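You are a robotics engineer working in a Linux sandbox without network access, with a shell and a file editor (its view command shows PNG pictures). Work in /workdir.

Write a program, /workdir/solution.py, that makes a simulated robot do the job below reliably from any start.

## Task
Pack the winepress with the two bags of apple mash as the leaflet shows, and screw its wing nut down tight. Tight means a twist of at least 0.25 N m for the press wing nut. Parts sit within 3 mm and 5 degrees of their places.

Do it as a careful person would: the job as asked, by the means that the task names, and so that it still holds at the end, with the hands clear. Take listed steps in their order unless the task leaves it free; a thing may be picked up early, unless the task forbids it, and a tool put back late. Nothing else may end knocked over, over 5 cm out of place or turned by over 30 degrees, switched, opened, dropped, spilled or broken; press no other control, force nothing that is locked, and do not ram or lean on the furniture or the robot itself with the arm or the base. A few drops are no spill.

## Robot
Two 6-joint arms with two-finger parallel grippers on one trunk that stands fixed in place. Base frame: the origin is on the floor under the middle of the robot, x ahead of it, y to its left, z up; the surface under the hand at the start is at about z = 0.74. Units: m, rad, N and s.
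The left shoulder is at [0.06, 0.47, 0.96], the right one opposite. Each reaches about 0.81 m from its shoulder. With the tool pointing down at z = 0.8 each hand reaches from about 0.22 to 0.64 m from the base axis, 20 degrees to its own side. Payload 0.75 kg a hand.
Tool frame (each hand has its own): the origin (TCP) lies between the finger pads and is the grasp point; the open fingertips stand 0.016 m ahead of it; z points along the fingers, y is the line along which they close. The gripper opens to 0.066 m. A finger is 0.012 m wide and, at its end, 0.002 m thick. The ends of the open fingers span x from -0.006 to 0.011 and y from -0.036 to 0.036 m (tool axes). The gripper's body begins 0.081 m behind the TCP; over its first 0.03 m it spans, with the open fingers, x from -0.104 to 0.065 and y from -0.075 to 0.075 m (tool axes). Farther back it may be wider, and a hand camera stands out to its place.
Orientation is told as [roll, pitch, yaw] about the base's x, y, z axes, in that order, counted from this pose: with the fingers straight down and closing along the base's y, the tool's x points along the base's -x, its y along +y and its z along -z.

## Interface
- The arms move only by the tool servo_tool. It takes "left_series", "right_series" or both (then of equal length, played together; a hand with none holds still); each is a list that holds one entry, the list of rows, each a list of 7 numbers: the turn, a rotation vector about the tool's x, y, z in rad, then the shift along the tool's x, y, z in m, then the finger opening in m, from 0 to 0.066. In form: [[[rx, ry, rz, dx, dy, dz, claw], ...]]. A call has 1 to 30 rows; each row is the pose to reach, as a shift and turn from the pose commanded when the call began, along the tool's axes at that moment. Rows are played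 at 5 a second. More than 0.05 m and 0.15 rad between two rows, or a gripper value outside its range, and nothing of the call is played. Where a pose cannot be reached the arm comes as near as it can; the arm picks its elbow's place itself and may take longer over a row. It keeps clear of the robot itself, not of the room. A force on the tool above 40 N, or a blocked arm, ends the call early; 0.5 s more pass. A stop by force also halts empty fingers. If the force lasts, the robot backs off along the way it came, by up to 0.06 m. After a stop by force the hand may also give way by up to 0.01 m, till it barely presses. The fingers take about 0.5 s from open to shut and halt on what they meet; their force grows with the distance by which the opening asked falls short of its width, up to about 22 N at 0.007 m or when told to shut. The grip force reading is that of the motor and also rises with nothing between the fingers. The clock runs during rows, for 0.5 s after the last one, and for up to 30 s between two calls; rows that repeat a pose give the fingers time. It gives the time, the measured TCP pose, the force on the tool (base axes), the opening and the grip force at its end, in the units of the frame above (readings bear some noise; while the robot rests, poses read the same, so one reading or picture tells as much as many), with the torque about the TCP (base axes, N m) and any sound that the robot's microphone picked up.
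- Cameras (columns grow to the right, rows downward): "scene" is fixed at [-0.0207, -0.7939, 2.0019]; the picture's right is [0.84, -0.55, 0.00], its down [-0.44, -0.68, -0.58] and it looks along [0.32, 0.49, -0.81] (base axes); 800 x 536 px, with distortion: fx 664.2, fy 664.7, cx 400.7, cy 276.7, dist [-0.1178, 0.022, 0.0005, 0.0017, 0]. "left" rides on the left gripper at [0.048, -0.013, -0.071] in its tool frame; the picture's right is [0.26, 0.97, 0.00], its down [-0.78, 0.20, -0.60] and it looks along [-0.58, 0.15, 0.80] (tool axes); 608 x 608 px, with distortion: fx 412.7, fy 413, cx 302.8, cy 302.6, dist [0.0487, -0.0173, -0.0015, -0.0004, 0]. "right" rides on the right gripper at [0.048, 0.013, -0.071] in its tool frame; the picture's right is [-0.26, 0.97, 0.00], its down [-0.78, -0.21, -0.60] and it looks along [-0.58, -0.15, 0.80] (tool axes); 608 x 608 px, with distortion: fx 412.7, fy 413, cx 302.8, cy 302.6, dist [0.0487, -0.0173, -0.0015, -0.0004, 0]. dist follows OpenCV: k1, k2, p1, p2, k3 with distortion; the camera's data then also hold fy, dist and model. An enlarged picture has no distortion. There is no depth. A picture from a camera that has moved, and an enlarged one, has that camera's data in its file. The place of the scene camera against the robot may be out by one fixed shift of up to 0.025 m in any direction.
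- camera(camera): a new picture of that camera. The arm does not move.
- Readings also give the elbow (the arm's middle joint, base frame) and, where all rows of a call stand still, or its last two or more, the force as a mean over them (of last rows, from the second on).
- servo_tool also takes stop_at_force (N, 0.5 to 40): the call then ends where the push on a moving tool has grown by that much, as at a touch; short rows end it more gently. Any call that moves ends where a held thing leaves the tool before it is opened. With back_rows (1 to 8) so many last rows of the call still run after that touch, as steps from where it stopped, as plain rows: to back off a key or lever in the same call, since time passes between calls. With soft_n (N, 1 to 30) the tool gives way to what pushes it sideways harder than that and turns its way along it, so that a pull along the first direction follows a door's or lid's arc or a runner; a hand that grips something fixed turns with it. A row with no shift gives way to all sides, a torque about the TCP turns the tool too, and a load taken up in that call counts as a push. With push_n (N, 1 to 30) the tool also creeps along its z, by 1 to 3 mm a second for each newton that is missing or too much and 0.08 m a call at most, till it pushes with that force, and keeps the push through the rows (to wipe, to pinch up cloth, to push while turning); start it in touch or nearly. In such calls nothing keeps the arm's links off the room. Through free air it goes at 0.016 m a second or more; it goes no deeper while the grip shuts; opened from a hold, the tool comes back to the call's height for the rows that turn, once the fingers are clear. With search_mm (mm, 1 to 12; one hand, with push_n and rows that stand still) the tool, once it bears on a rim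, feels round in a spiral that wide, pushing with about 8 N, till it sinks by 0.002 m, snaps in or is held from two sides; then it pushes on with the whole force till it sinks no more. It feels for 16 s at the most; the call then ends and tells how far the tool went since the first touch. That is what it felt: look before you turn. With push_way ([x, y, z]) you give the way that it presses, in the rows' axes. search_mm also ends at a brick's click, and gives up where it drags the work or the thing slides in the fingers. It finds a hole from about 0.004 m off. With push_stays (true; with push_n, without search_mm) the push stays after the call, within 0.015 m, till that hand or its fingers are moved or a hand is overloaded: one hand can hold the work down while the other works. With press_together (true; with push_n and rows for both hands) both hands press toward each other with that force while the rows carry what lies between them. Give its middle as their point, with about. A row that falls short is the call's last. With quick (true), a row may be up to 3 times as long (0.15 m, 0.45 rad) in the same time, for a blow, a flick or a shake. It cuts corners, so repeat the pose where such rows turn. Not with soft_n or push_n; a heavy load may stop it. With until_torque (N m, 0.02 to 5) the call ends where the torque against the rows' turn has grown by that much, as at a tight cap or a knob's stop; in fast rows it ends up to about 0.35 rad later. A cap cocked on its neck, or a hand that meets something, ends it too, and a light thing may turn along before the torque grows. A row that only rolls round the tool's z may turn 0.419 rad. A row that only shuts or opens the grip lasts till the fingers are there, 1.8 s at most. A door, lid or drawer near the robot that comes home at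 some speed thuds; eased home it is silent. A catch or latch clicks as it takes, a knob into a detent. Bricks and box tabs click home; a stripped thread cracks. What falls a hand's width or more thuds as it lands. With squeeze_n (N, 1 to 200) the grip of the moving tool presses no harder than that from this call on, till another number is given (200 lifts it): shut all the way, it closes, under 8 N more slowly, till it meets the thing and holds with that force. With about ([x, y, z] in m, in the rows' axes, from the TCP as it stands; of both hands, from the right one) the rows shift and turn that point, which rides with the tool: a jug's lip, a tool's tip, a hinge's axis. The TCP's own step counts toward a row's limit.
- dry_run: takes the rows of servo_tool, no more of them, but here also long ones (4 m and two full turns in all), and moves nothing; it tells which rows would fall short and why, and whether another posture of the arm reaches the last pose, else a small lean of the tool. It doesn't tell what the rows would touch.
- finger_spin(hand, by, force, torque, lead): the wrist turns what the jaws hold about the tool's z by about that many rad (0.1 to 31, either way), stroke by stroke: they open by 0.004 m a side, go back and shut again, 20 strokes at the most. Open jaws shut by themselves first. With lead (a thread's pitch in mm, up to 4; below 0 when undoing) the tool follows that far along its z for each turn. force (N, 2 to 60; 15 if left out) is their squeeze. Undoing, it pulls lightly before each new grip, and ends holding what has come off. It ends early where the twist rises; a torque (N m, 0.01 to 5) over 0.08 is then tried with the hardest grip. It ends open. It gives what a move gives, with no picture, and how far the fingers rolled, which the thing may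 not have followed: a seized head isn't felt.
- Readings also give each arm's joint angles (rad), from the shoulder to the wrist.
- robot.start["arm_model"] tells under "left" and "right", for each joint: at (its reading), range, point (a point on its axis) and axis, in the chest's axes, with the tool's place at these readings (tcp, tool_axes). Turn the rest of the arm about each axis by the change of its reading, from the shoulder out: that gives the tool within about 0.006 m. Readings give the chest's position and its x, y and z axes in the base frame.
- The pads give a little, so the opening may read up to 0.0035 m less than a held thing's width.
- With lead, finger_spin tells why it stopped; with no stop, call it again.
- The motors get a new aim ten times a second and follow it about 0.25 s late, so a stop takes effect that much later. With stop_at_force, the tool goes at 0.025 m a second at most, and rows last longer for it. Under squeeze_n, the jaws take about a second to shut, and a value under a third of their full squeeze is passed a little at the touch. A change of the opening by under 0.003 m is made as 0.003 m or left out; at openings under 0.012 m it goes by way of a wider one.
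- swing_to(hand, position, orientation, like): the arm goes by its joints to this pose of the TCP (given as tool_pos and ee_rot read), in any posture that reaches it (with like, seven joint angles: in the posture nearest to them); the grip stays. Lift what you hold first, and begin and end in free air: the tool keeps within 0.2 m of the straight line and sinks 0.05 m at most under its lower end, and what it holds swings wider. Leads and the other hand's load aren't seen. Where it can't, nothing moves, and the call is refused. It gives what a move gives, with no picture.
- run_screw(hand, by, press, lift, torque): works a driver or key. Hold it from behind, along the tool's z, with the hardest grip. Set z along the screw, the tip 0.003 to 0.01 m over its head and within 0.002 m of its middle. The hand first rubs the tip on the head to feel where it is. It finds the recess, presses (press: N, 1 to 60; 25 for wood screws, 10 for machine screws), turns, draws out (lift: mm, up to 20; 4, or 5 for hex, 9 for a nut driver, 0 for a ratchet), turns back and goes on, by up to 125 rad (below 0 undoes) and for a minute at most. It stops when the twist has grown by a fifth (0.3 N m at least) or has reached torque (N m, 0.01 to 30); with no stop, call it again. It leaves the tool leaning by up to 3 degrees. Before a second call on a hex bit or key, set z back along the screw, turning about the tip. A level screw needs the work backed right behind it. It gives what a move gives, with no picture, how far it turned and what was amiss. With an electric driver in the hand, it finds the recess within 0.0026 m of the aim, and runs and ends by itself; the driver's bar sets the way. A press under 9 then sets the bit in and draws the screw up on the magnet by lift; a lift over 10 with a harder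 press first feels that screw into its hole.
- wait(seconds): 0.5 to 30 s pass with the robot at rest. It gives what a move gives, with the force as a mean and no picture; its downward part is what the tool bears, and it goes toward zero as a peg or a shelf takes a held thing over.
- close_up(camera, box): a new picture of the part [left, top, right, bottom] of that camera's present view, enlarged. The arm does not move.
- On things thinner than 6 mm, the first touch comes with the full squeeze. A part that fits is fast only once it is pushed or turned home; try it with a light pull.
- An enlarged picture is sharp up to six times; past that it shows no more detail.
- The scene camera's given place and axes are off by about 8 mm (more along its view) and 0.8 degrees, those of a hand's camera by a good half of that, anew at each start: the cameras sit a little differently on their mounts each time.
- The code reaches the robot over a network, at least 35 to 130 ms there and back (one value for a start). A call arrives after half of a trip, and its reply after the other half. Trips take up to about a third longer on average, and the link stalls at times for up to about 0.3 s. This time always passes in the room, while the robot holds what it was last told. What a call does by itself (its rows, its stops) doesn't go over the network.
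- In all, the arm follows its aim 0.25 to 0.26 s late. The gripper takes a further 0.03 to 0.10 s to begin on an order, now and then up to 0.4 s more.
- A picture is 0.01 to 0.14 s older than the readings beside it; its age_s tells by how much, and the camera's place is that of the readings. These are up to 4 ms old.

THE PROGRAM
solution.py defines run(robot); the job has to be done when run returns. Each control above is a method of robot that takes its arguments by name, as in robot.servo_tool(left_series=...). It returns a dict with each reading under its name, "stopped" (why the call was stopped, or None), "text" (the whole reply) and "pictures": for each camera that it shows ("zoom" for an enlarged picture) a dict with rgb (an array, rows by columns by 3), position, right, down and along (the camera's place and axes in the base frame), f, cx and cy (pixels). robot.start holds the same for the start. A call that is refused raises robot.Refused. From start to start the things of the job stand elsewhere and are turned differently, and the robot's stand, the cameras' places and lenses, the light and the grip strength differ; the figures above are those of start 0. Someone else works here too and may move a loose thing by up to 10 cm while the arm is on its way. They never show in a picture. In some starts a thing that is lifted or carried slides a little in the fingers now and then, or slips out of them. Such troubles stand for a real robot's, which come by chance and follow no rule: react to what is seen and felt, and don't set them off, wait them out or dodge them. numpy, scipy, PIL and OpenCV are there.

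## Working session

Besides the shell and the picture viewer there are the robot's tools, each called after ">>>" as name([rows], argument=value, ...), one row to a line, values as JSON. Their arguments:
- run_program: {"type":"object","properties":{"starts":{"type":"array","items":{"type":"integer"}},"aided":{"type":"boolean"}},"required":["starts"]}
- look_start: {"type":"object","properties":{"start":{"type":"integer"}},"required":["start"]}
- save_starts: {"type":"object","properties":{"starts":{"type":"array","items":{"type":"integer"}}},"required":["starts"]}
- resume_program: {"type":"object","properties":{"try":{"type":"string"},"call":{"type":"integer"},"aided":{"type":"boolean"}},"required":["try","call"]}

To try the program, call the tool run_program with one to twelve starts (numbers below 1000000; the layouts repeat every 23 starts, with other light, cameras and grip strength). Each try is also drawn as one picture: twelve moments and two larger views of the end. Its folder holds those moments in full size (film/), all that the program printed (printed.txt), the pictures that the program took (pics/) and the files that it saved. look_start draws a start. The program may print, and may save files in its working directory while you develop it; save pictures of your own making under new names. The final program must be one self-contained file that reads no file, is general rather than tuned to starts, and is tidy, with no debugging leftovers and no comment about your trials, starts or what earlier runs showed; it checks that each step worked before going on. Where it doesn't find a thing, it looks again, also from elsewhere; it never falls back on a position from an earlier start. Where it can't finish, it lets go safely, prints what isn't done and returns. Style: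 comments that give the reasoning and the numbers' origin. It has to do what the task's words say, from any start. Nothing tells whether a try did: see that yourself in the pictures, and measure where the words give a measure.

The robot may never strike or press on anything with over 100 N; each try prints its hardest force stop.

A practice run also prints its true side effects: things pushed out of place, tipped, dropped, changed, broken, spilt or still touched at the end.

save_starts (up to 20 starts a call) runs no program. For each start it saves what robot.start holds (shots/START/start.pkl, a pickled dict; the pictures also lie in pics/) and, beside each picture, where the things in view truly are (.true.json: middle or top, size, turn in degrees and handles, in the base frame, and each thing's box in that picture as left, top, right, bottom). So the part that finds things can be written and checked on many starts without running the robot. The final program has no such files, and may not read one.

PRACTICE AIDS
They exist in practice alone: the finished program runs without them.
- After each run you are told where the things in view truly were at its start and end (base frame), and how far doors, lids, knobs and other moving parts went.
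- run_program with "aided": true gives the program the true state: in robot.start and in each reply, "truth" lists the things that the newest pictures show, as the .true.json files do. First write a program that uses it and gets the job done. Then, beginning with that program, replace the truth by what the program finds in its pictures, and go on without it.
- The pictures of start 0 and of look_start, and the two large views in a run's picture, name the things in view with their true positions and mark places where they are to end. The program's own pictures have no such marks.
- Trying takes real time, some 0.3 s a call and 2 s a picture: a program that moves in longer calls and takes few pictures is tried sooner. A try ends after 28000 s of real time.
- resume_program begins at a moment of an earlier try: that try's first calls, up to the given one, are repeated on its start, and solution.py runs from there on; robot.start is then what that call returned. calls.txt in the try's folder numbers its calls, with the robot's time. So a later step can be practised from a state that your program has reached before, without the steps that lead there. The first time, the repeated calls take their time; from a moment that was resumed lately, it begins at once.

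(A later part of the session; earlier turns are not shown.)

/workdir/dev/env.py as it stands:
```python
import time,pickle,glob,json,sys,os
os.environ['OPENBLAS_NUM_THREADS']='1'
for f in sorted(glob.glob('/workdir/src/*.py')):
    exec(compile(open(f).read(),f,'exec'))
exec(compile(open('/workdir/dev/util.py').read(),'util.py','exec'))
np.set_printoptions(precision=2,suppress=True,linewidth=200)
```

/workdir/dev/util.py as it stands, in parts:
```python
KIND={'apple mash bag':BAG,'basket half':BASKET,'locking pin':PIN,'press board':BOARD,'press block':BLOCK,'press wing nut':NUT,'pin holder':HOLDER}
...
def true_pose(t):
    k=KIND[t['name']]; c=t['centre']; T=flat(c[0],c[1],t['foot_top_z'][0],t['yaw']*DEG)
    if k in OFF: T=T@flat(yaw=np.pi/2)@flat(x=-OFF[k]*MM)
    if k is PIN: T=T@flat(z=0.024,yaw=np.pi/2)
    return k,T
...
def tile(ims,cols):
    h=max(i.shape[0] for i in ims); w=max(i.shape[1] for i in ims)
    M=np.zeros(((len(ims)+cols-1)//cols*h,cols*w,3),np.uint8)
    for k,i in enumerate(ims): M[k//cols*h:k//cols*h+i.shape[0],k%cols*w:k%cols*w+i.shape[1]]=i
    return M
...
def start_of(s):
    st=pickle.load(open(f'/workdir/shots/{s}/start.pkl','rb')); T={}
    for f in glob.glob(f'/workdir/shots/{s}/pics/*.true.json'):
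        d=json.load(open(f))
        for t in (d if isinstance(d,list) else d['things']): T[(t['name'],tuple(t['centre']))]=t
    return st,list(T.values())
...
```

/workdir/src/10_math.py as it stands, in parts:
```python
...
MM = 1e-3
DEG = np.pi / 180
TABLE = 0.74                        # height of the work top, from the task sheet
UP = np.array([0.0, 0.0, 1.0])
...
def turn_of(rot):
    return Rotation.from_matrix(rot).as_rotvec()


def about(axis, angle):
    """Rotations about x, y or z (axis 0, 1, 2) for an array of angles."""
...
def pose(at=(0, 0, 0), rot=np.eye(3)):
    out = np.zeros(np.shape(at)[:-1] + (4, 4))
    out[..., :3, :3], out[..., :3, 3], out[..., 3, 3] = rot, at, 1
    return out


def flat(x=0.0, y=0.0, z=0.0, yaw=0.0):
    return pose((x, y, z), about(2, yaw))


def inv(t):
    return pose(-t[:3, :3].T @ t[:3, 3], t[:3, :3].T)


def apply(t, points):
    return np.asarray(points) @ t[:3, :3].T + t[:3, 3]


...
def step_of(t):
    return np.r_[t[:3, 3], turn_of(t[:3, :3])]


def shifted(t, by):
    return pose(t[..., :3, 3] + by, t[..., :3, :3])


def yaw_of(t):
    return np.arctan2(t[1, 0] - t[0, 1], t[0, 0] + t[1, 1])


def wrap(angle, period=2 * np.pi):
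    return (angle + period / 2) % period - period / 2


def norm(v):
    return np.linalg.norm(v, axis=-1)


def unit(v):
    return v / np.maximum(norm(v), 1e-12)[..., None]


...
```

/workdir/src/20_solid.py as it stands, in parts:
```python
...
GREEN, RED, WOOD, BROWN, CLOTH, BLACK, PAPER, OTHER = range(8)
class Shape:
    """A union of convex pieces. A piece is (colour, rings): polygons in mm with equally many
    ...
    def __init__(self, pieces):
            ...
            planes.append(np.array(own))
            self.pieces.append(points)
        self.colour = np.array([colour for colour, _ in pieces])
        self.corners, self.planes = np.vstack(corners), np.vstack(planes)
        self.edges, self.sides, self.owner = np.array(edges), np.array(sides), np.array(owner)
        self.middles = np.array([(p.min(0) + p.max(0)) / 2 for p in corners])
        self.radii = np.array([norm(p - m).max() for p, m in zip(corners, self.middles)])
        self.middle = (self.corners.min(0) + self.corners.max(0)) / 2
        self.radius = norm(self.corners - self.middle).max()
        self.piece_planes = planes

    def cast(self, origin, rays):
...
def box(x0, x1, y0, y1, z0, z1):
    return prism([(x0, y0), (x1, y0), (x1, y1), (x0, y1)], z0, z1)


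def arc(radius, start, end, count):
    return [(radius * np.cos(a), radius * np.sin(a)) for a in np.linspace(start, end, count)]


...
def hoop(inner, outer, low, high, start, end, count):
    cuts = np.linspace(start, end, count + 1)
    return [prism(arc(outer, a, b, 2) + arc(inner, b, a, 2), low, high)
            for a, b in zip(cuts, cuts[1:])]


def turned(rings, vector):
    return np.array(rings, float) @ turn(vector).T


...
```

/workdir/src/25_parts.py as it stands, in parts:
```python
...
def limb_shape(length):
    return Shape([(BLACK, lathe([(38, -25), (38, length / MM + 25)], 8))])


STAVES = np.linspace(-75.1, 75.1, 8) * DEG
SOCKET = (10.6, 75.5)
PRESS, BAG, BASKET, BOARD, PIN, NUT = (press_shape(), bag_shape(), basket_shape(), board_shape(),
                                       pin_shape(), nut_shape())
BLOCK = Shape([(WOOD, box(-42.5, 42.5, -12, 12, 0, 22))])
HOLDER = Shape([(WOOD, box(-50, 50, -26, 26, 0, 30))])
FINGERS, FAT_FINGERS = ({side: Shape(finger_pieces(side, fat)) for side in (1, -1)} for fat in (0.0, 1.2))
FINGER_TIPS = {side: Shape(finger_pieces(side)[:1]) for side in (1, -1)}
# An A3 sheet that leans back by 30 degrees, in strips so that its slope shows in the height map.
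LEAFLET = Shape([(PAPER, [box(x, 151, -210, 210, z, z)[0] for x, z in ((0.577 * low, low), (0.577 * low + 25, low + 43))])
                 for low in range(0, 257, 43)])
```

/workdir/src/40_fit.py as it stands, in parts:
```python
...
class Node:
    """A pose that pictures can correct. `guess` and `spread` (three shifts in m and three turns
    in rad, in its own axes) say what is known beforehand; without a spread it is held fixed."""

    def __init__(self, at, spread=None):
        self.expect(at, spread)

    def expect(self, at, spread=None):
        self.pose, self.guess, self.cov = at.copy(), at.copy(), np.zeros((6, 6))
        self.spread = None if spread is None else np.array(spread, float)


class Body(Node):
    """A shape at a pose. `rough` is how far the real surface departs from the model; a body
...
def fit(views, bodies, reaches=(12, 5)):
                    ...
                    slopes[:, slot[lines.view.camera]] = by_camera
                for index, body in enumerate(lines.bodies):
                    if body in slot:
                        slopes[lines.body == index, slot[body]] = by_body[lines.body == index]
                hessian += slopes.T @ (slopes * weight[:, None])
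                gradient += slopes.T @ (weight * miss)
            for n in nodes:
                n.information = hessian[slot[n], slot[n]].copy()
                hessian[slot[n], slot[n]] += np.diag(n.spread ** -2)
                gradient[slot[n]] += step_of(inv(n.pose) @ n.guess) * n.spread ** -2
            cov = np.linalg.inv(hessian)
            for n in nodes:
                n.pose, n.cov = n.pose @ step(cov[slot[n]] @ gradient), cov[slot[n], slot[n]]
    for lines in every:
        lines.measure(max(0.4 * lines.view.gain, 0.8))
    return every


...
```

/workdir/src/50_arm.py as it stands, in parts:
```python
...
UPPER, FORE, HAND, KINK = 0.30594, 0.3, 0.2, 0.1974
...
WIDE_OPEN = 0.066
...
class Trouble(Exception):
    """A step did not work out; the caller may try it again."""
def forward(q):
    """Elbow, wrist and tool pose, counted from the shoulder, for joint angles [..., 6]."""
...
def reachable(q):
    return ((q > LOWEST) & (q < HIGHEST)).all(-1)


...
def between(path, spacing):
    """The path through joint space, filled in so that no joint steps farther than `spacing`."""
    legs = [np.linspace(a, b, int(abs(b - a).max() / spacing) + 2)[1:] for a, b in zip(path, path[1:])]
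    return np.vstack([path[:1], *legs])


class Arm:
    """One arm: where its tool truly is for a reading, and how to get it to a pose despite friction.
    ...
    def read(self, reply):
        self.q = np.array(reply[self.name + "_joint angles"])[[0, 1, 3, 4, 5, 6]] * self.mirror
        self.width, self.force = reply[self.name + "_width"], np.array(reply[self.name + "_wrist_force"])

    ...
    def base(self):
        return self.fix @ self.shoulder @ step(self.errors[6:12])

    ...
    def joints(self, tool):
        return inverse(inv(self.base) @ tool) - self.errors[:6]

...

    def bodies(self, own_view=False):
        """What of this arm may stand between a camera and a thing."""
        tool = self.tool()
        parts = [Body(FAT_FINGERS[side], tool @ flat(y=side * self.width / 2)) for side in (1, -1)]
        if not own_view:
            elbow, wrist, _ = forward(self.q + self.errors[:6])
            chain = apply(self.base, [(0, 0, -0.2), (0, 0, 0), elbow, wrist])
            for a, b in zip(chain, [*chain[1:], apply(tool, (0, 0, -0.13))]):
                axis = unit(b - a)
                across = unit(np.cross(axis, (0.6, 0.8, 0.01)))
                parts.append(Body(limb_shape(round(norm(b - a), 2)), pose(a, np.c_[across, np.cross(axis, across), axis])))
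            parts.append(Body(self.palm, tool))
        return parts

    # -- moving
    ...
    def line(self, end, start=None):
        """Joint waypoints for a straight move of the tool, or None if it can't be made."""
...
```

View /workdir/v/m.png

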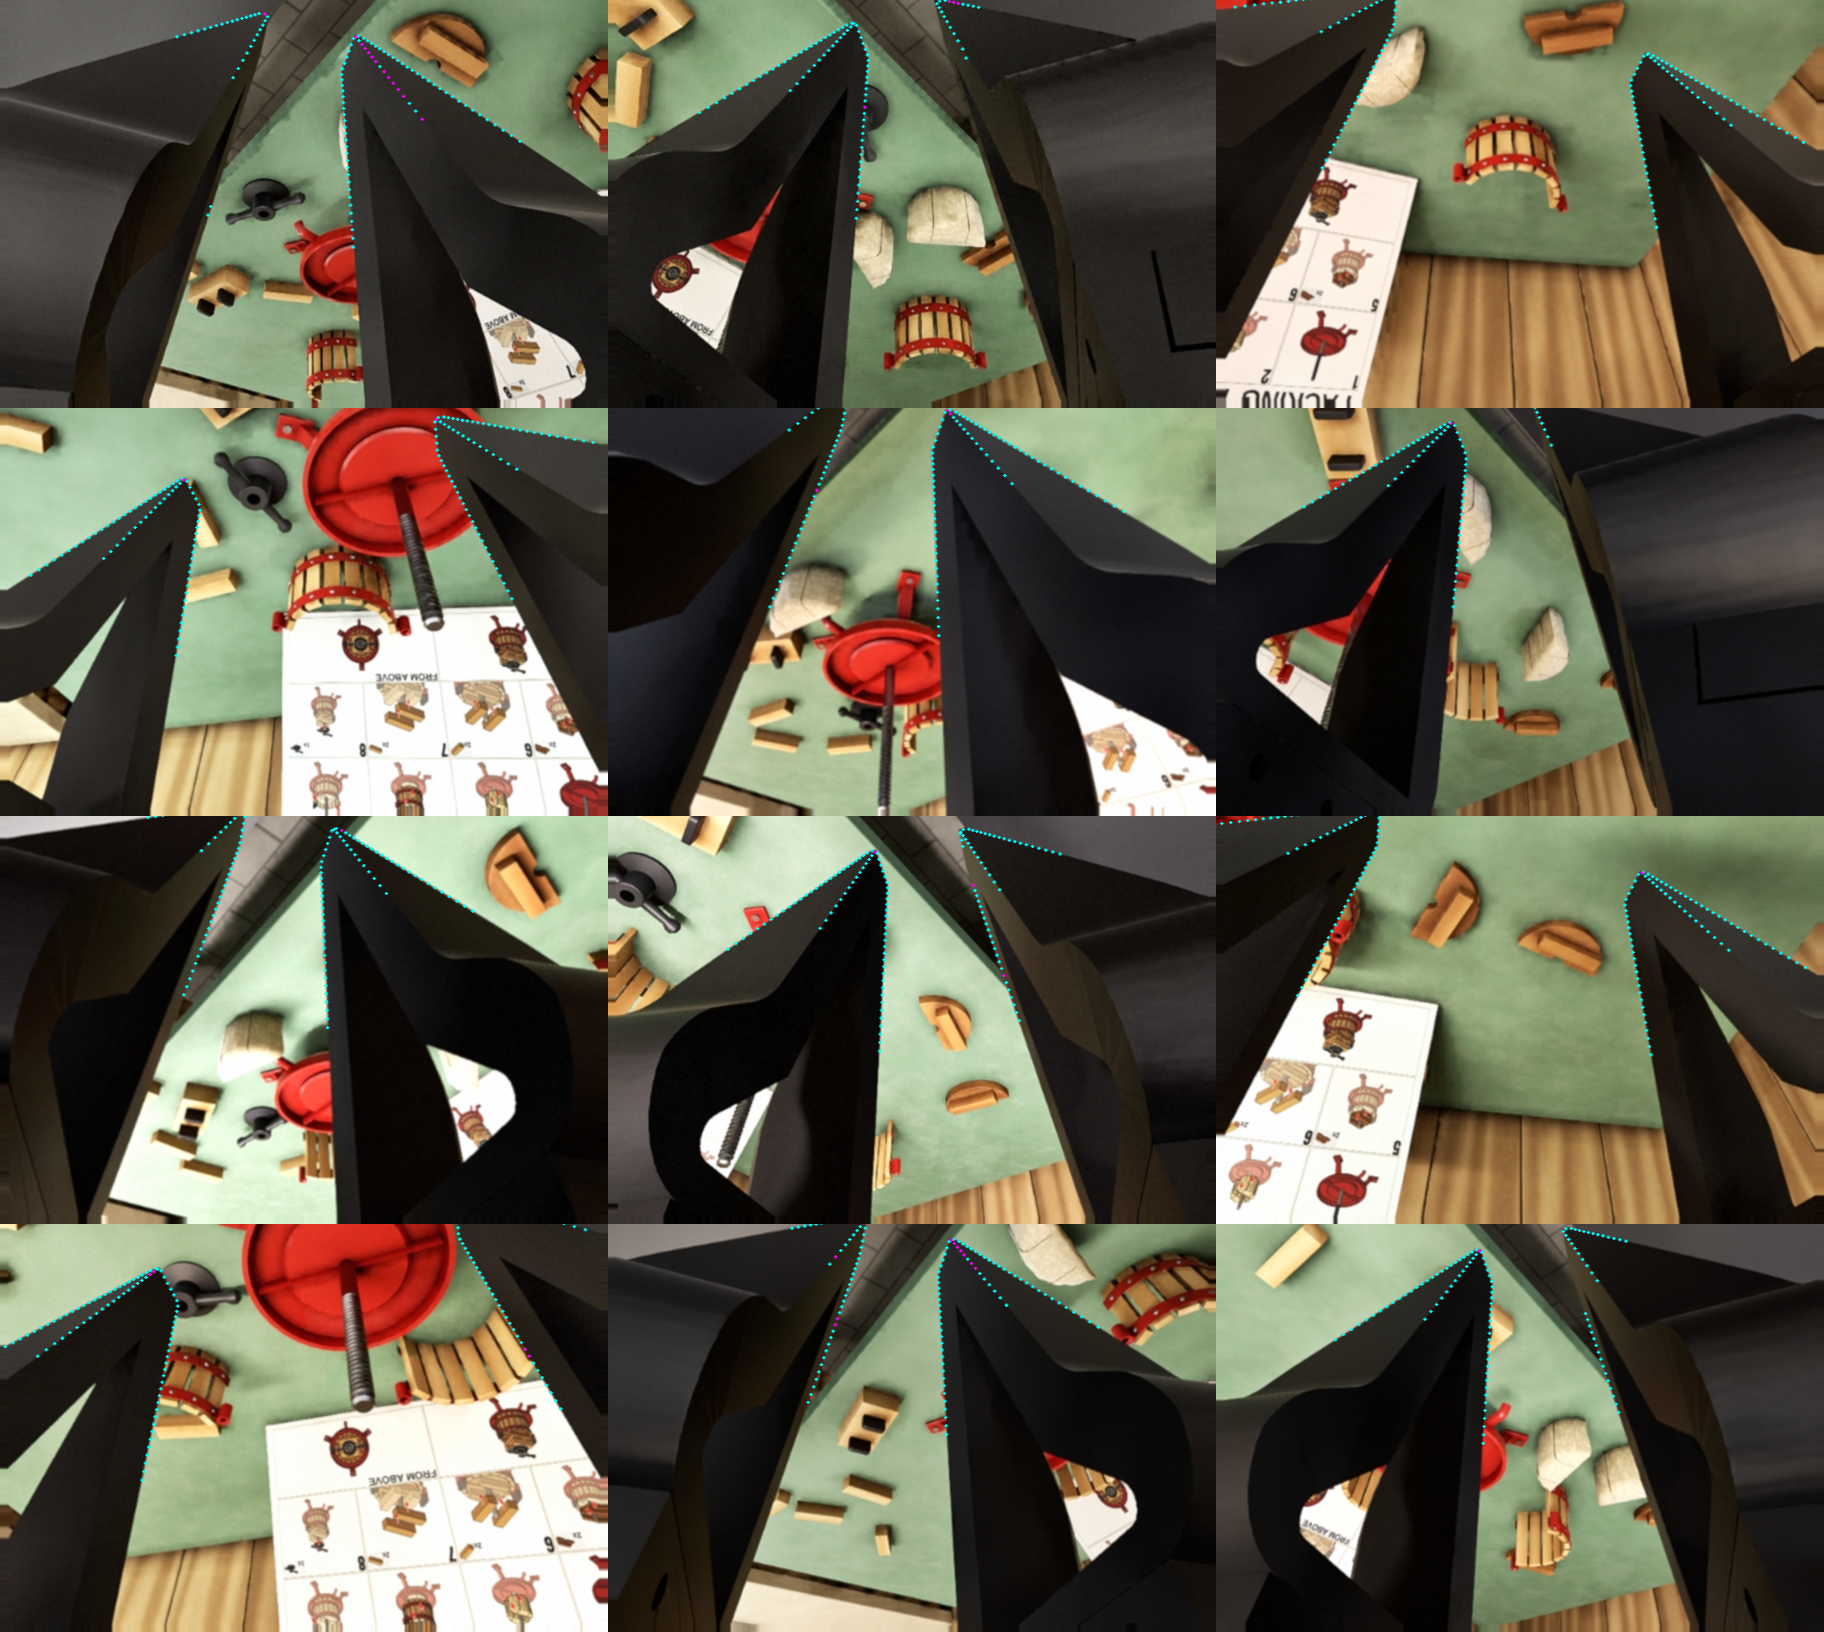

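```bash
cd /workdir; python3 - <<'E'
s=open('src/40_fit.py').read()
s=s.replace("in rad, in its own axes)","in rad, along the room's axes)")
s=s.replace('''                hessian[slot[n], slot[n]] += np.diag(n.spread ** -2)
                gradient[slot[n]] += step_of(inv(n.pose) @ n.guess) * n.spread ** -2
''','''                root = np.kron(np.eye(2), n.pose[:3, :3]) / n.spread[:, None]
                hessian[slot[n], slot[n]] += root.T @ root
                gradient[slot[n]] += root.T @ root @ step_of(inv(n.pose) @ n.guess)
''')
open('src/40_fit.py','w').write(s)
s=open('src/20_solid.py').read()
s=s.replace('''        self.piece_planes = planes
''','''        self.piece_planes, self.firsts = planes, np.cumsum([0] + [len(p) for p in planes[:-1]])

    def distance(self, points):
        """A lower bound of each point's distance from the shape; below zero inside it."""
        beyond = points @ self.planes[:, :3].T.astype(np.float32) - self.planes[:, 3].astype(np.float32)
        return np.maximum.reduceat(beyond, self.firsts, axis=1).min(1)

    @lru_cache
    def cloud(self, spacing):
        """Points on the corners, edges and faces, about `spacing` apart."""
        points = [self.corners] + [np.linspace(a, b, int(norm(b - a) / spacing) + 2) for a, b in self.corners[self.edges]]
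        for corners, planes in zip(self.pieces, self.piece_planes):
            grid = np.stack(np.meshgrid(*map(np.arange, corners.min(0), corners.max(0), [spacing] * 3)), -1).reshape(-1, 3)
            beyond = grid @ planes[:, :3].T - planes[:, 3]
            skin = (beyond.max(1) < 1e-6) & (beyond.max(1) > -spacing)
            points.append((grid - beyond.max(1)[:, None] * planes[beyond.argmax(1), :3])[skin])
        points = np.vstack(points)
        first = np.unique(np.round(points / spacing), axis=0, return_index=True)[1]
        return points[np.union1d(first, np.arange(len(self.corners) if len(self.corners) < 50 else 0))]
''')
s=s.replace("        self.radius = norm(","        self.half = self.corners.max(0) - self.middle\n        self.radius = norm(")
open('src/20_solid.py','w').write(s)
s=open('src/25_parts.py').read()
s=s.replace('''HOLDER = Shape([(WOOD, box(-50, 50, -26, 26, 0, 30))])
''','''HOLDER = Shape([(WOOD, box(-50, 50, -26, 26, 0, 30))])
HOLES = [flat(x * MM, 0, 30 * MM, np.pi / 2) for x in (26, -26)]      # where the pins stand in their holder
''')
open('src/25_parts.py','w').write(s)
E
cat > src/55_kinds.py <<'E'


# ---------------------------------------------------------------- how each part is held and where it goes

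PAD = np.array([3.7, 0, 8]) * MM    # middle of the fingertips' gripping faces, in the tool's axes
DOWN = np.diag([-1.0, 1.0, -1.0])   # the tool's axes when it points down and closes along y


class Kind:
    """A sort of part. `sites` are the places to pinch it: x, y, z and width in mm, the direction
    of closing in degrees from y, and a cost. At each site the hand may lean about the closing
    line, which clears the spindle and lengthens the reach, and face either way. `way` leads into
    the part's place: (outwards, upwards) in mm. `period` is the turn after which it looks alike."""

    def __init__(self, name, shape, count, period, sites=(), way=(), rough=0.3 * MM):
        self.name, self.shape, self.count, self.period, self.rough = name, shape, count, period, rough
        self.way, grasps, widths, costs = np.array(way) * MM, [], [], []
        for x, y, z, width, angle, cost in sites:
            # Tipping the closing line as well makes the part turn as it is gripped: a last resort.
            for roll in (0,) if cost else (0, 14, -14, 26, -26):
                for lean in (0, 10, -10, 20, -20, 28, -28, 36, -36, 44, -44, 52, -52, 60, -60):
                    for flip in (0, np.pi):
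                        rot = about(2, angle * DEG) @ about(0, roll * DEG) @ about(1, lean * DEG) @ DOWN @ about(2, flip)
                        grasps.append(pose(np.array([x, y, z]) * MM, rot) @ pose(-PAD))
                        widths.append(width * MM)
                        costs.append(cost + (lean / 40) ** 2 + (4 + abs(roll) / 5 if roll else 0))
        self.grasps, self.widths, self.costs = np.array(grasps), np.array(widths), np.array(costs)


def bag_site(along, height):
    back = np.sqrt(53 ** 2 - max(abs(along) - 5, 0) ** 2)
    return (9 + back) / 2, along, height, back - 9, 90, abs(along) / 20 + (height - 50) / 20


BAGS = Kind("bag", BAG, 2, 2 * np.pi, [bag_site(y, z) for y in (0, 16, -16, 21, -21) for z in (50, 56)],
            [(14, 40), (7, 5), (0, 3)], rough=0.9 * MM)
# The fingers take a stave's top, where they stay above the bag and the outer one bears on the hoop.
BASKETS = Kind("basket half", BASKET, 2, 2 * np.pi,
               [(62.2 * np.cos(a), 62.2 * np.sin(a), 86, 9.9, 90 + a / DEG, round(abs(a) - 0.19, 1) * 1.5) for a in STAVES[1:-1]],
               [(9, 95), (9, 20), (0, 3)])
PINS = Kind("pin", PIN, 2, np.pi, [(0, 0, 11, 7.2, 0, 0), (0, 0, 11, 31.6, 90, 0.3)], [(0, 42), (0, 27)])
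BOARDS = Kind("board", BOARD, 2, 2 * np.pi, [(28.1, y, 24.5, 17.7, 90, abs(y) / 25) for y in (0, 12, -12, 22, -22)],
              [(14, 30), (0, 17), (0, 3)])
BLOCKS = Kind("block", BLOCK, 4, np.pi, [(x, 0, 14, 24, 0, abs(x) / 25) for x in (0, 14, -14, 22, -22)], [(8, 25), (0, 3)])
NUTS = Kind("wing nut", NUT, 1, np.pi, [(0, 0, 22, 31.4, 0, 0)], [(0, 20), (0, 3)])
HOLDERS = Kind("pin holder", HOLDER, 1, np.pi)
KINDS = (BAGS, BASKETS, BOARDS, BLOCKS, NUTS, HOLDERS)


class Thing(Body):
    """A loose part; `place` is the place in the press that it has been put to, if any."""

    def __init__(self, kind, at):
        super().__init__(kind.shape, at, rough=kind.rough)
        self.kind, self.place = kind, None

    @property
    def middle(self):
        return apply(self.pose, self.shape.middle)


class Place:
    """Where a part belongs: a frame whose x points away from the spindle, and the turns about
    its z at which the part is right."""

    def __init__(self, kind, frame, turns=(0,)):
        self.kind, self.frame, self.turns = kind, frame, np.array(turns, float)

    def target(self, turned_by, out=0.0, up=0.0):
        return self.frame @ flat(out, 0, up, turned_by)

    def nearest_turn(self, at):
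        return self.turns[abs(wrap(self.turns - yaw_of(inv(self.frame) @ at))).argmin()]

    def miss(self, at):
        """How far a part at this pose is from the place: in m at its middle, and in rad."""
        target, middle = self.target(self.nearest_turn(at)), self.kind.shape.middle
        return norm(apply(at, middle) - apply(target, middle)), norm(turn_of((inv(target) @ at)[:3, :3]))


def leaflet_steps(press):
    """The places, step by step as the leaflet has them. The heights are those of the parts piled
    up: platform 64, bags 68, boards 30, blocks 22; the baskets stand on the tray's floor."""
    def pair(kind, out, height, angle=0.0, turns=(0,)):
        return [Place(kind, press @ flat(yaw=angle + half) @ flat(out * MM, 0, height * MM), turns) for half in (0, np.pi)]

    across = (np.pi / 2, -np.pi / 2)
    return [pair(BAGS, 0, 64), pair(BASKETS, 0, 55), pair(PINS, SOCKET[1], 145.5, np.pi / 2, across), pair(BOARDS, 0, 132),
            pair(BLOCKS, 28, 162, np.pi / 2, across), pair(BLOCKS, 28, 184, 0, across),
            [Place(NUTS, press @ flat(z=225 * MM), np.arange(24) * 15 * DEG)]]
E
cat > src/60_room.py <<'E'


# ---------------------------------------------------------------- keeping clear

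WIDE = 16 * MM                      # berth on the way from one spot to another
SNUG = 1.2 * MM                     # least gap beside a finger that pictures guide


def to_segment(points, a, b):
    along = b - a
    share = ((points - a) * along).sum(-1, keepdims=True) / (along * along).sum(-1, keepdims=True)
    return norm(points - a - np.clip(share, 0, 1) * along)


def carry(tools, points):
    return (points @ np.swapaxes(tools[:, :3, :3], 1, 2) + tools[:, None, :3, 3]).astype(np.float32)


class Room:
    """Everything that one arm must not touch: bodies, the table, the walls and the robot itself."""

    def __init__(self, arm, other, bodies, area):
        self.arm, self.other, self.bodies, self.area = arm, other, bodies, area

    def gaps(self, points, bodies, far):
        """For points [pose, point, xyz]: each pose's least distance from anything, up to `far`."""
        flat_points = points.reshape(-1, 3)
        x, y, z = flat_points.T
        # Walls stand behind and to the left of the table; the robot's plinth is 0.09 higher than it.
        gap = np.minimum.reduce([z - TABLE, self.area[1] - x, np.maximum(self.area[3] + 0.02 - y, 0.2 - x),
                                 np.maximum(z - TABLE - 0.09, x - 0.2), np.full_like(z, far)])
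        low = np.flatnonzero(z < TABLE + 0.27 + far)
        for body in bodies:
            local = (flat_points[low] - body.pose[:3, 3].astype(np.float32)) @ body.pose[:3, :3].astype(np.float32)
            near = (abs(local - body.shape.middle) < body.shape.half + far).all(1)
            if near.any():
                gap[low[near]] = np.minimum(gap[low[near]], body.shape.distance(local[near]))
        return gap.reshape(points.shape[:2]).min(1)

    def clearance(self, q, opening, grip=None, shape=None, between_fingers=(), fine=True, far=WIDE + 2 * MM):
        """The least gap for each posture. The hand's body and the arm, which pictures don't guide,
        count as fatter than they are. `shape` rides in the hand at the pose `grip`."""
        arm, spacing = self.arm, (4 if fine else 9) * MM
        elbow, wrist, tools = forward(q + arm.errors[:6])
        elbow, wrist, tools = apply(arm.base, elbow), apply(arm.base, wrist), arm.base @ tools
        points = [part[side].cloud(step_size) + (0, side * opening / 2, 0) for side in (1, -1)
                  for part, step_size in ((FINGER_TIPS, spacing), (FINGERS, 2 * spacing))]
        if shape is not None:
            points.append(apply(grip, shape.cloud(9 * MM)))
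        limbs = np.stack([*np.linspace(elbow, wrist, 9), wrist + 0.04 * tools[:, :3, 2]], 1)
        everything = self.bodies + list(between_fingers)
        gap = [self.gaps(carry(tools, np.vstack(points)), self.bodies, far),
               self.gaps(carry(tools, arm.palm.cloud(14 * MM)), everything, far + 6 * MM) - 6 * MM,
               self.gaps(limbs.astype(np.float32), everything, far + 0.042) - 0.042]
        hand = carry(tools, np.vstack([arm.palm.cloud(30 * MM), *(p[::6] for p in points)]))
        shoulder = arm.base[:3, 3]
        for a, b, radius in ((shoulder - 0.2 * UP, shoulder, 0.09), (shoulder, elbow[:, None], 0.05)):
            gap.append(to_segment(hand, a, b).min(1) - radius)
        # The housing behind the hand swings close to the forearm; that gap is known well.
        housing = carry(tools, arm.palm.pieces[2])
        gap.append(np.where(to_segment(housing, elbow[:, None], wrist[:, None]).min(1) > 0.036, far, -far))
        for a, b, radius in self.other.capsules():
            gap += [to_segment(hand, a, b).min(1) - radius, to_segment(limbs, a, b).min(1) - radius - 0.04]
        return np.min(gap, 0)

    def raised(self, q, height, inwards=0.0, aside=(0, 0)):
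        """Waypoints that lift the wrist to a height, drawing it in where the arm's length demands."""
        arm = self.arm
        tool = arm.tool(q)
        wrist = apply(tool, (0, 0, -HAND)) - arm.base[:3, 3]
        rise = max(height - arm.base[2, 3] - wrist[2], 0)
        reach = np.sqrt(max(0.585 ** 2 - (wrist[2] + rise) ** 2, 0.01))
        shift = np.r_[aside - unit(wrist[:2]) * max(norm(wrist[:2]) - reach, inwards), rise]
        return arm.line(shifted(tool, shift), tool) if norm(shift) > 2 * MM else q[None]

    def route(self, goal, berth=WIDE):
        """Legs (up, across, down) from the arm's present goal to another: the lowest that is clear,
        so that a part which slips has not far to fall."""
        arm = self.arm
        ends = np.array([arm.goal, goal])
        load = (arm.grip, arm.load.shape) if arm.load else (None, None)
        opening = arm.width if arm.load else arm.opening
        spots = arm.tool(ends)[:, :3, 3]
        start_gaps = np.minimum(self.clearance(ends, opening, *load, fine=False, far=berth + 2 * MM) - MM, 3 * MM)
        heights = arm.tool(ends)[:, 2] @ (0, 0, -HAND, 1)

        def clear(leg):
            q = between(leg, 0.025)
            # Near either end the gap need only grow from what it is there.
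            away = norm(arm.tool(q)[:, None, :2, 3] - spots[:, :2])
            need = np.minimum((start_gaps + 0.25 * away).min(1), berth)
            return all((self.clearance(q[k::4], opening, *load, fine=False, far=berth + 2 * MM) >= need[k::4]).all()
                       for k in range(min(4, len(q))))

        chance = np.random.default_rng(0)
        trials = [(height, inwards, np.zeros((2, 2))) for inwards in (0, 0.1)
                  for height in np.arange(heights.min(), heights.max() + 0.27, 0.03)]
        trials += [(heights.min() + chance.uniform(0, 0.3) * chance.integers(2), 0, chance.normal(0, 0.05, (2, 2))) for _ in range(60)]
        for height, inwards, asides in trials:
            up, down = (self.raised(q, height, inwards, aside) for q, aside in zip(ends, asides))
            if up is not None and down is not None:
                legs = [leg for leg in (up, np.array([up[-1], down[-1]]), down[::-1]) if len(leg) > 1]
                if all(clear(leg) for leg in sorted(legs, key=len)):
                    return legs
        raise Trouble(f"no clear way for the {arm.name} arm")
E
python3 - <<'E'
s=open('/workdir/src/50_arm.py').read()
s=s.replace('''    def bodies(self, own_view=False):
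        """What of this arm may stand between a camera and a thing."""
        tool = self.tool()
        parts = [Body(FAT_FINGERS[side], tool @ flat(y=side * self.width / 2)) for side in (1, -1)]
        if not own_view:
            elbow, wrist, _ = forward(self.q + self.errors[:6])
            chain = apply(self.base, [(0, 0, -0.2), (0, 0, 0), elbow, wrist])
            for a, b in zip(chain, [*chain[1:], apply(tool, (0, 0, -0.13))]):
                axis = unit(b - a)
                across = unit(np.cross(axis, (0.6, 0.8, 0.01)))
                parts.append(Body(limb_shape(round(norm(b - a), 2)), pose(a, np.c_[across, np.cross(axis, across), axis])))
            parts.append(Body(self.palm, tool))
        return parts
''','''    def capsules(self):
        """The arm as (end, end, radius): column, upper arm, forearm, wrist, hand, housing."""
        elbow, wrist, _ = forward(self.q + self.errors[:6])
        chain = apply(self.base, [(0, 0, -0.2), (0, 0, 0), elbow, wrist])
        motor, tip, housing = apply(self.tool(), [(0, 0, -0.13), (0, 0, -0.05), (-0.09, 0, -0.12)])
        return list(zip([*chain, motor, motor], [*chain[1:], motor, tip, housing], (0.09, 0.05, 0.045, 0.045, 0.09, 0.045)))

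    def fingers(self, frame, shapes=FAT_FINGERS, rough=None):
        return [Body(shapes[side], frame @ flat(y=side * self.width / 2), rough=rough) for side in (1, -1)]

    def bodies(self):
        """What of this arm may stand between another camera and a thing."""
        parts = self.fingers(self.tool()) + [Body(self.palm, self.tool())]
        for a, b, _ in self.capsules()[:4]:
            axis = unit(b - a)
            across = unit(np.cross(axis, (0.6, 0.8, 0.01)))
            parts.append(Body(limb_shape(round(norm(b - a), 2)), pose(a, np.c_[across, np.cross(axis, across), axis])))
        return parts
''')
open('/workdir/src/50_arm.py','w').write(s)
E
cat > src/65_plan.py <<'E'


# ---------------------------------------------------------------- choosing grasps

LOOK = 70 * MM                      # the hand looks at a part from this far back along its fingers
LIFT = 18 * MM
ROOMY, NARROW = 14 * MM, 5 * MM     # how much wider than a part the fingers open, with and without room


def backed(tools, by):
    return tools @ flat(z=-by)


def strain(arm, tools):
    """What it costs the arm to take up all of these poses [pose, grasp]: nothing well inside its
    range, more with a nearly straight elbow or wrist, where friction tells most, and inf beyond."""
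    q = arm.joints(np.array(tools))
    cost = (np.maximum(1.1 - q[..., 2], 0) / 0.4) ** 2 + (np.maximum(0.6 - q[..., 4], 0) / 0.35) ** 2
    cost += (np.maximum(abs(q[..., 5]) - 2.6, 0) / 0.3) ** 2 + (np.maximum(q[..., 4] - 1.8, 0) / 0.3) ** 2
    steady = abs(np.diff(q, axis=0)).max(-1).max(0) < 1.5
    return np.where(reachable(q).all(0) & steady, cost.max(0), np.inf)


def tightness(gap):
    return np.inf if gap < SNUG else 2 * max(1 - gap / (5 * MM), 0) ** 2


def lift_of(kind):
    return LIFT + (24 * MM if kind is PINS else 0)      # a pin's prongs have to leave their holes


def pick_strain(arm, kind, tools):
    return strain(arm, [backed(tools, LOOK), tools, shifted(tools, lift_of(kind) * UP)])


def place_strain(arm, place, turned_by, grasps):
    tools = [place.target(turned_by, out, up) @ grasps for out, up in (*place.kind.way, (0, 0))]
    return strain(arm, tools + [backed(tools[-1], LOOK)])


def reach_gap(room, kind, at, grasp, opening):
    """The least gap as open fingers go to or come from a part at this pose."""
    q = room.arm.joints(np.array([backed(at @ grasp, by) for by in (0, 0.012, 0.03, 0.05, LOOK)]))
    return room.clearance(q, min(opening, WIDE_OPEN), between_fingers=[Body(kind.shape, at)], far=6 * MM).min()


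def place_gap(room, place, turned_by, grasp, width):
    kind = place.kind
    tools = np.array([place.target(turned_by, out, up) @ grasp for out, up in (*kind.way, (0, 0))])
    gap = room.clearance(between(room.arm.joints(tools), 0.04), width, far=6 * MM).min()
    return gap if gap < SNUG else min(gap, reach_gap(room, kind, place.target(turned_by), grasp, width + NARROW))


def cheapest(offers, surcharge, tries=150):
    """The (cost, offer) with the least sum of its known cost and a surcharge that is slow to work out."""
    best = np.inf, None
    for cost, *offer in sorted(offers, key=lambda o: o[0])[:tries]:
        if cost >= best[0]:
            break
        best = min(best, (cost + surcharge(*offer), offer), key=lambda b: b[0])
    return best


class Planner:
    """Weighs the ways of bringing one of some things to one of some places."""

    def __init__(self, bench, things, places):
        self.bench, self.things, self.places, self.kind = bench, things, places, places[0].kind
        self.place_cost, self.pick_cost = lru_cache(None)(self.place_cost), lru_cache(None)(self.pick_cost)
        # For each arm and grasp that can serve a place: (cost, arm, grasp's number, place, turn).
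        self.endings = []
        for arm in bench.arms:
            for place in places:
                for turned_by in place.turns:
                    costs = self.kind.costs + place_strain(arm, place, turned_by, self.kind.grasps)
                    self.endings += [(costs[k], arm, k, place, turned_by) for k in np.flatnonzero((costs < np.inf) & (self.kind.costs < 4))]

    def place_cost(self, arm, k, place, turned_by):
        room = self.bench.room(arm, [t for t in self.things if t.place is place or t is arm.load])
        return tightness(place_gap(room, place, turned_by, self.kind.grasps[k], self.kind.widths[k]))

    def pick_cost(self, arm, k, thing):
        room, kind = self.bench.room(arm, [thing]), self.kind
        return tightness(reach_gap(room, kind, thing.pose, kind.grasps[k], kind.widths[k] + NARROW + 2 * MM))

    def pick(self):
        """(arm, grasp's number, thing): for one move if that is cheap, else for the first of two,
        between which the part is set down nearer to the press or better turned."""
        kind = self.kind
        strains = {(arm, thing): pick_strain(arm, kind, thing.pose @ kind.grasps) for arm in self.bench.arms for thing in self.things}
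        taken = {thing.place for thing in self.things}
        offers = [(cost + 0.5 * strains[arm, thing][k], arm, k, thing, place, turned_by)
                  for cost, arm, k, place, turned_by in self.endings for thing in self.things
                  if thing.place is place or place not in taken]

        def surcharge(arm, k, thing, place, turned_by):
            cost = self.place_cost(arm, k, place, turned_by)
            return cost if cost == np.inf else cost + self.pick_cost(arm, k, thing)

        cost, offer = cheapest(offers, surcharge, tries=400)
        if offer:
            return offer[:3]
        offers = [(kind.costs[k] + 0.5 * costs[k], arm, k, thing)
                  for (arm, thing), costs in strains.items() for k in np.flatnonzero(costs < np.inf)]
        cost, offer = cheapest(offers, self.pick_cost, tries=400)
        if offer is None:
            raise Trouble(f"no grasp reaches a {kind.name}")
        return offer

    def place(self, arm):
        """(place, turn) for the part as it now lies in the hand, or None."""
        grasp, room = inv(arm.grip), self.bench.room(arm, [arm.load])
        taken = {thing.place for thing in self.things if thing is not arm.load}
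        offers = [(place_strain(arm, place, turned_by, grasp[None])[0], place, turned_by)
                  for place in self.places if place not in taken for turned_by in place.turns]
        return cheapest(offers, lambda place, turned_by: tightness(place_gap(room, place, turned_by, grasp, arm.width) + 0.5 * MM))[1]

    def stopover(self, arm):
        """A free spot on the table where the held part can be set down and taken up again for its place."""
        kind, area, room, grasp = self.kind, self.bench.area, self.bench.room(arm, [arm.load]), inv(arm.grip)
        x, y = np.meshgrid(np.arange(area[0] + 0.08, 0.66, 0.03), np.arange(area[2] + 0.1, area[3] - 0.1, 0.03))
        spots = np.c_[x.ravel(), y.ravel(), np.full(x.size, TABLE)]
        ring = np.c_[arc(norm(kind.shape.half[:2]), 0, 2 * np.pi, 24), np.zeros(24)]
        columns = np.vstack([ring * share + height * UP for share in (0, 0.5, 1) for height in (0.025, 0.07)])
        spots = spots[room.gaps((spots[:, None] + columns).astype(np.float32), room.bodies, 0.02) > 0.012]
        yaws = np.arange(24) * 15 * DEG
        poses = pose(np.repeat(spots, 24, 0), about(2, np.tile(yaws, len(spots)))) @ pose(-kind.shape.middle * (1, 1, 0))
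        down = pick_strain(arm, kind, poses @ grasp)
        poses, down = poses[down < np.inf], down[down < np.inf]
        down += 3 * norm(poses[:, :2, 3] - arm.load.pose[:2, 3]) + 3 * norm(poses[:, :2, 3] - self.bench.press.pose[:2, 3])
        offers, served = [], 0
        for cost, taker, k, place, turned_by in sorted(self.endings, key=lambda ending: ending[0]):
            cost += self.place_cost(taker, k, place, turned_by)
            if cost < np.inf:
                costs = cost + down + pick_strain(taker, kind, poses @ kind.grasps[k])
                offers += [(costs[n], n, taker, k) for n in np.argsort(costs)[:25] if costs[n] < np.inf]
                served += 1
                if served == 16:
                    break

        def surcharge(n, taker, k):
            return (tightness(reach_gap(room, kind, poses[n], grasp, arm.width + ROOMY))
                    + tightness(reach_gap(self.bench.room(taker, [arm.load], alone=True), kind, poses[n], kind.grasps[k], kind.widths[k] + ROOMY)))

        offer = cheapest(offers, surcharge)[1]
        if offer is None:
            raise Trouble(f"no free spot for the {kind.name}")
        return poses[offer[0]]
E
cat > /tmp/a.py <<'E'
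exec(open('/workdir/dev/env.py').read())
PP=pickle.load(open('dev/presses.pkl','rb'))
class R: pass
KK={k.shape:k for k in KINDS+(PINS,)}
class B:
    def room(s,arm,without=(),alone=False): return Room(arm,s.arms[arm is s.arms[0]],[b for b in s.things if b not in without]+[s.press,s.leaf],s.area)
def desc(kind,k):
    g=kind.grasps[k]; return 'site%s lean%.0f'%((apply(g,PAD)/MM).round(),np.arccos(-g[2,2])/DEG)+(' ROLL' if abs(g[2,1])>.01 else '')
LEAF={2:(711,-18,-7),3:(737,-153,5),4:(698,-110,-3),5:(723,65,5),6:(805,-77,1),7:(692,-151,-4),8:(733,-127,-3),9:(759,-36,8),10:(722,-88,8),11:(699,-46,5),13:(747,-84,0),14:(704,-162,-10),15:(723,-85,10),16:(771,32,-7),17:(765,-86,8),18:(680,-50,-5)}
for s in map(int,sys.argv[1:]):
    st,T=start_of(s); r=R(); r.start=st; b=B(); b.arms=[Arm(r,'left'),Arm(r,'right')]; px,py=PP[s]
    for a in b.arms: a.q=a.goal=np.array([-1.7*a.side,-.4,1.97,0,1.57,0])
    b.area=np.array([px-.225,px+.525,py-.675,py+.675]); b.press=Body(PRESS,flat(px,py,TABLE)); L=LEAF.get(s,(px*1e3+260,py*1e3,0)); b.leaf=Body(LEAFLET,flat(L[0]*MM,L[1]*MM,TABLE,L[2]*DEG))
    b.things=[Thing(KK[k],P) for k,P in (true_pose(t) for t in T if t['name'] in KIND)]
    out=[]; t0=time.time()
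    try:
      for places in leaflet_steps(b.press.pose):
        kind=places[0].kind
        for it in range(8):
            op=[p for p in places if not any(t.place is p for t in b.things)]
            if not op: break
            pl=Planner(b,[t for t in b.things if t.kind is kind and not t.place],op); arm,k,thing=pl.pick(); home=arm.goal
            arm.opening=kind.widths[k]+ROOMY; n1=len(b.room(arm).route(arm.joints(backed(thing.pose@kind.grasps[k],LOOK))))
            arm.load=thing; arm.grip=inv(kind.grasps[k]); arm.width=kind.widths[k]; arm.goal=arm.joints(shifted(thing.pose,lift_of(kind)*UP)@kind.grasps[k])
            o=pl.place(arm)
            if o: entry=o[0].target(o[1],*kind.way[0]); P=o[0].target(o[1]); thing.place=o[0]
            else: P=pl.stopover(arm); entry=shifted(P,LIFT*UP)
            legs=b.room(arm,[thing]).route(arm.joints(entry@kind.grasps[k]))
            out.append('%s %s %s%s'%(kind.name[:5],arm.name[0],desc(kind,k).split()[-1] if 'ROLL' not in desc(kind,k) else desc(kind,k),'' if o else ' FERRY'))
            thing.pose=P; arm.load=None; arm.goal=home
    except Trouble as e: out.append('!!! %s'%e)
    print(s,PP[s][0].round(2),PP[s][1].round(2),'%.0fs'%(time.time()-t0),'; '.join(out))
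E
python3 /tmp/a.py 2 5 6
```

```text
2 0.45 -0.1 12s bag l lean36; bag r lean20; baske r lean28; baske r lean36; pin r lean0; pin r lean20; board l lean44; board l lean0 FERRY; board r lean28; block r lean20; block r lean20; block r lean20; block r lean20; wing  r lean20
5 0.5 -0.0 3s bag l lean28; !!! no clear way for the left arm
6 0.55 -0.1 3s bag r lean28; !!! no free spot for the bag
```

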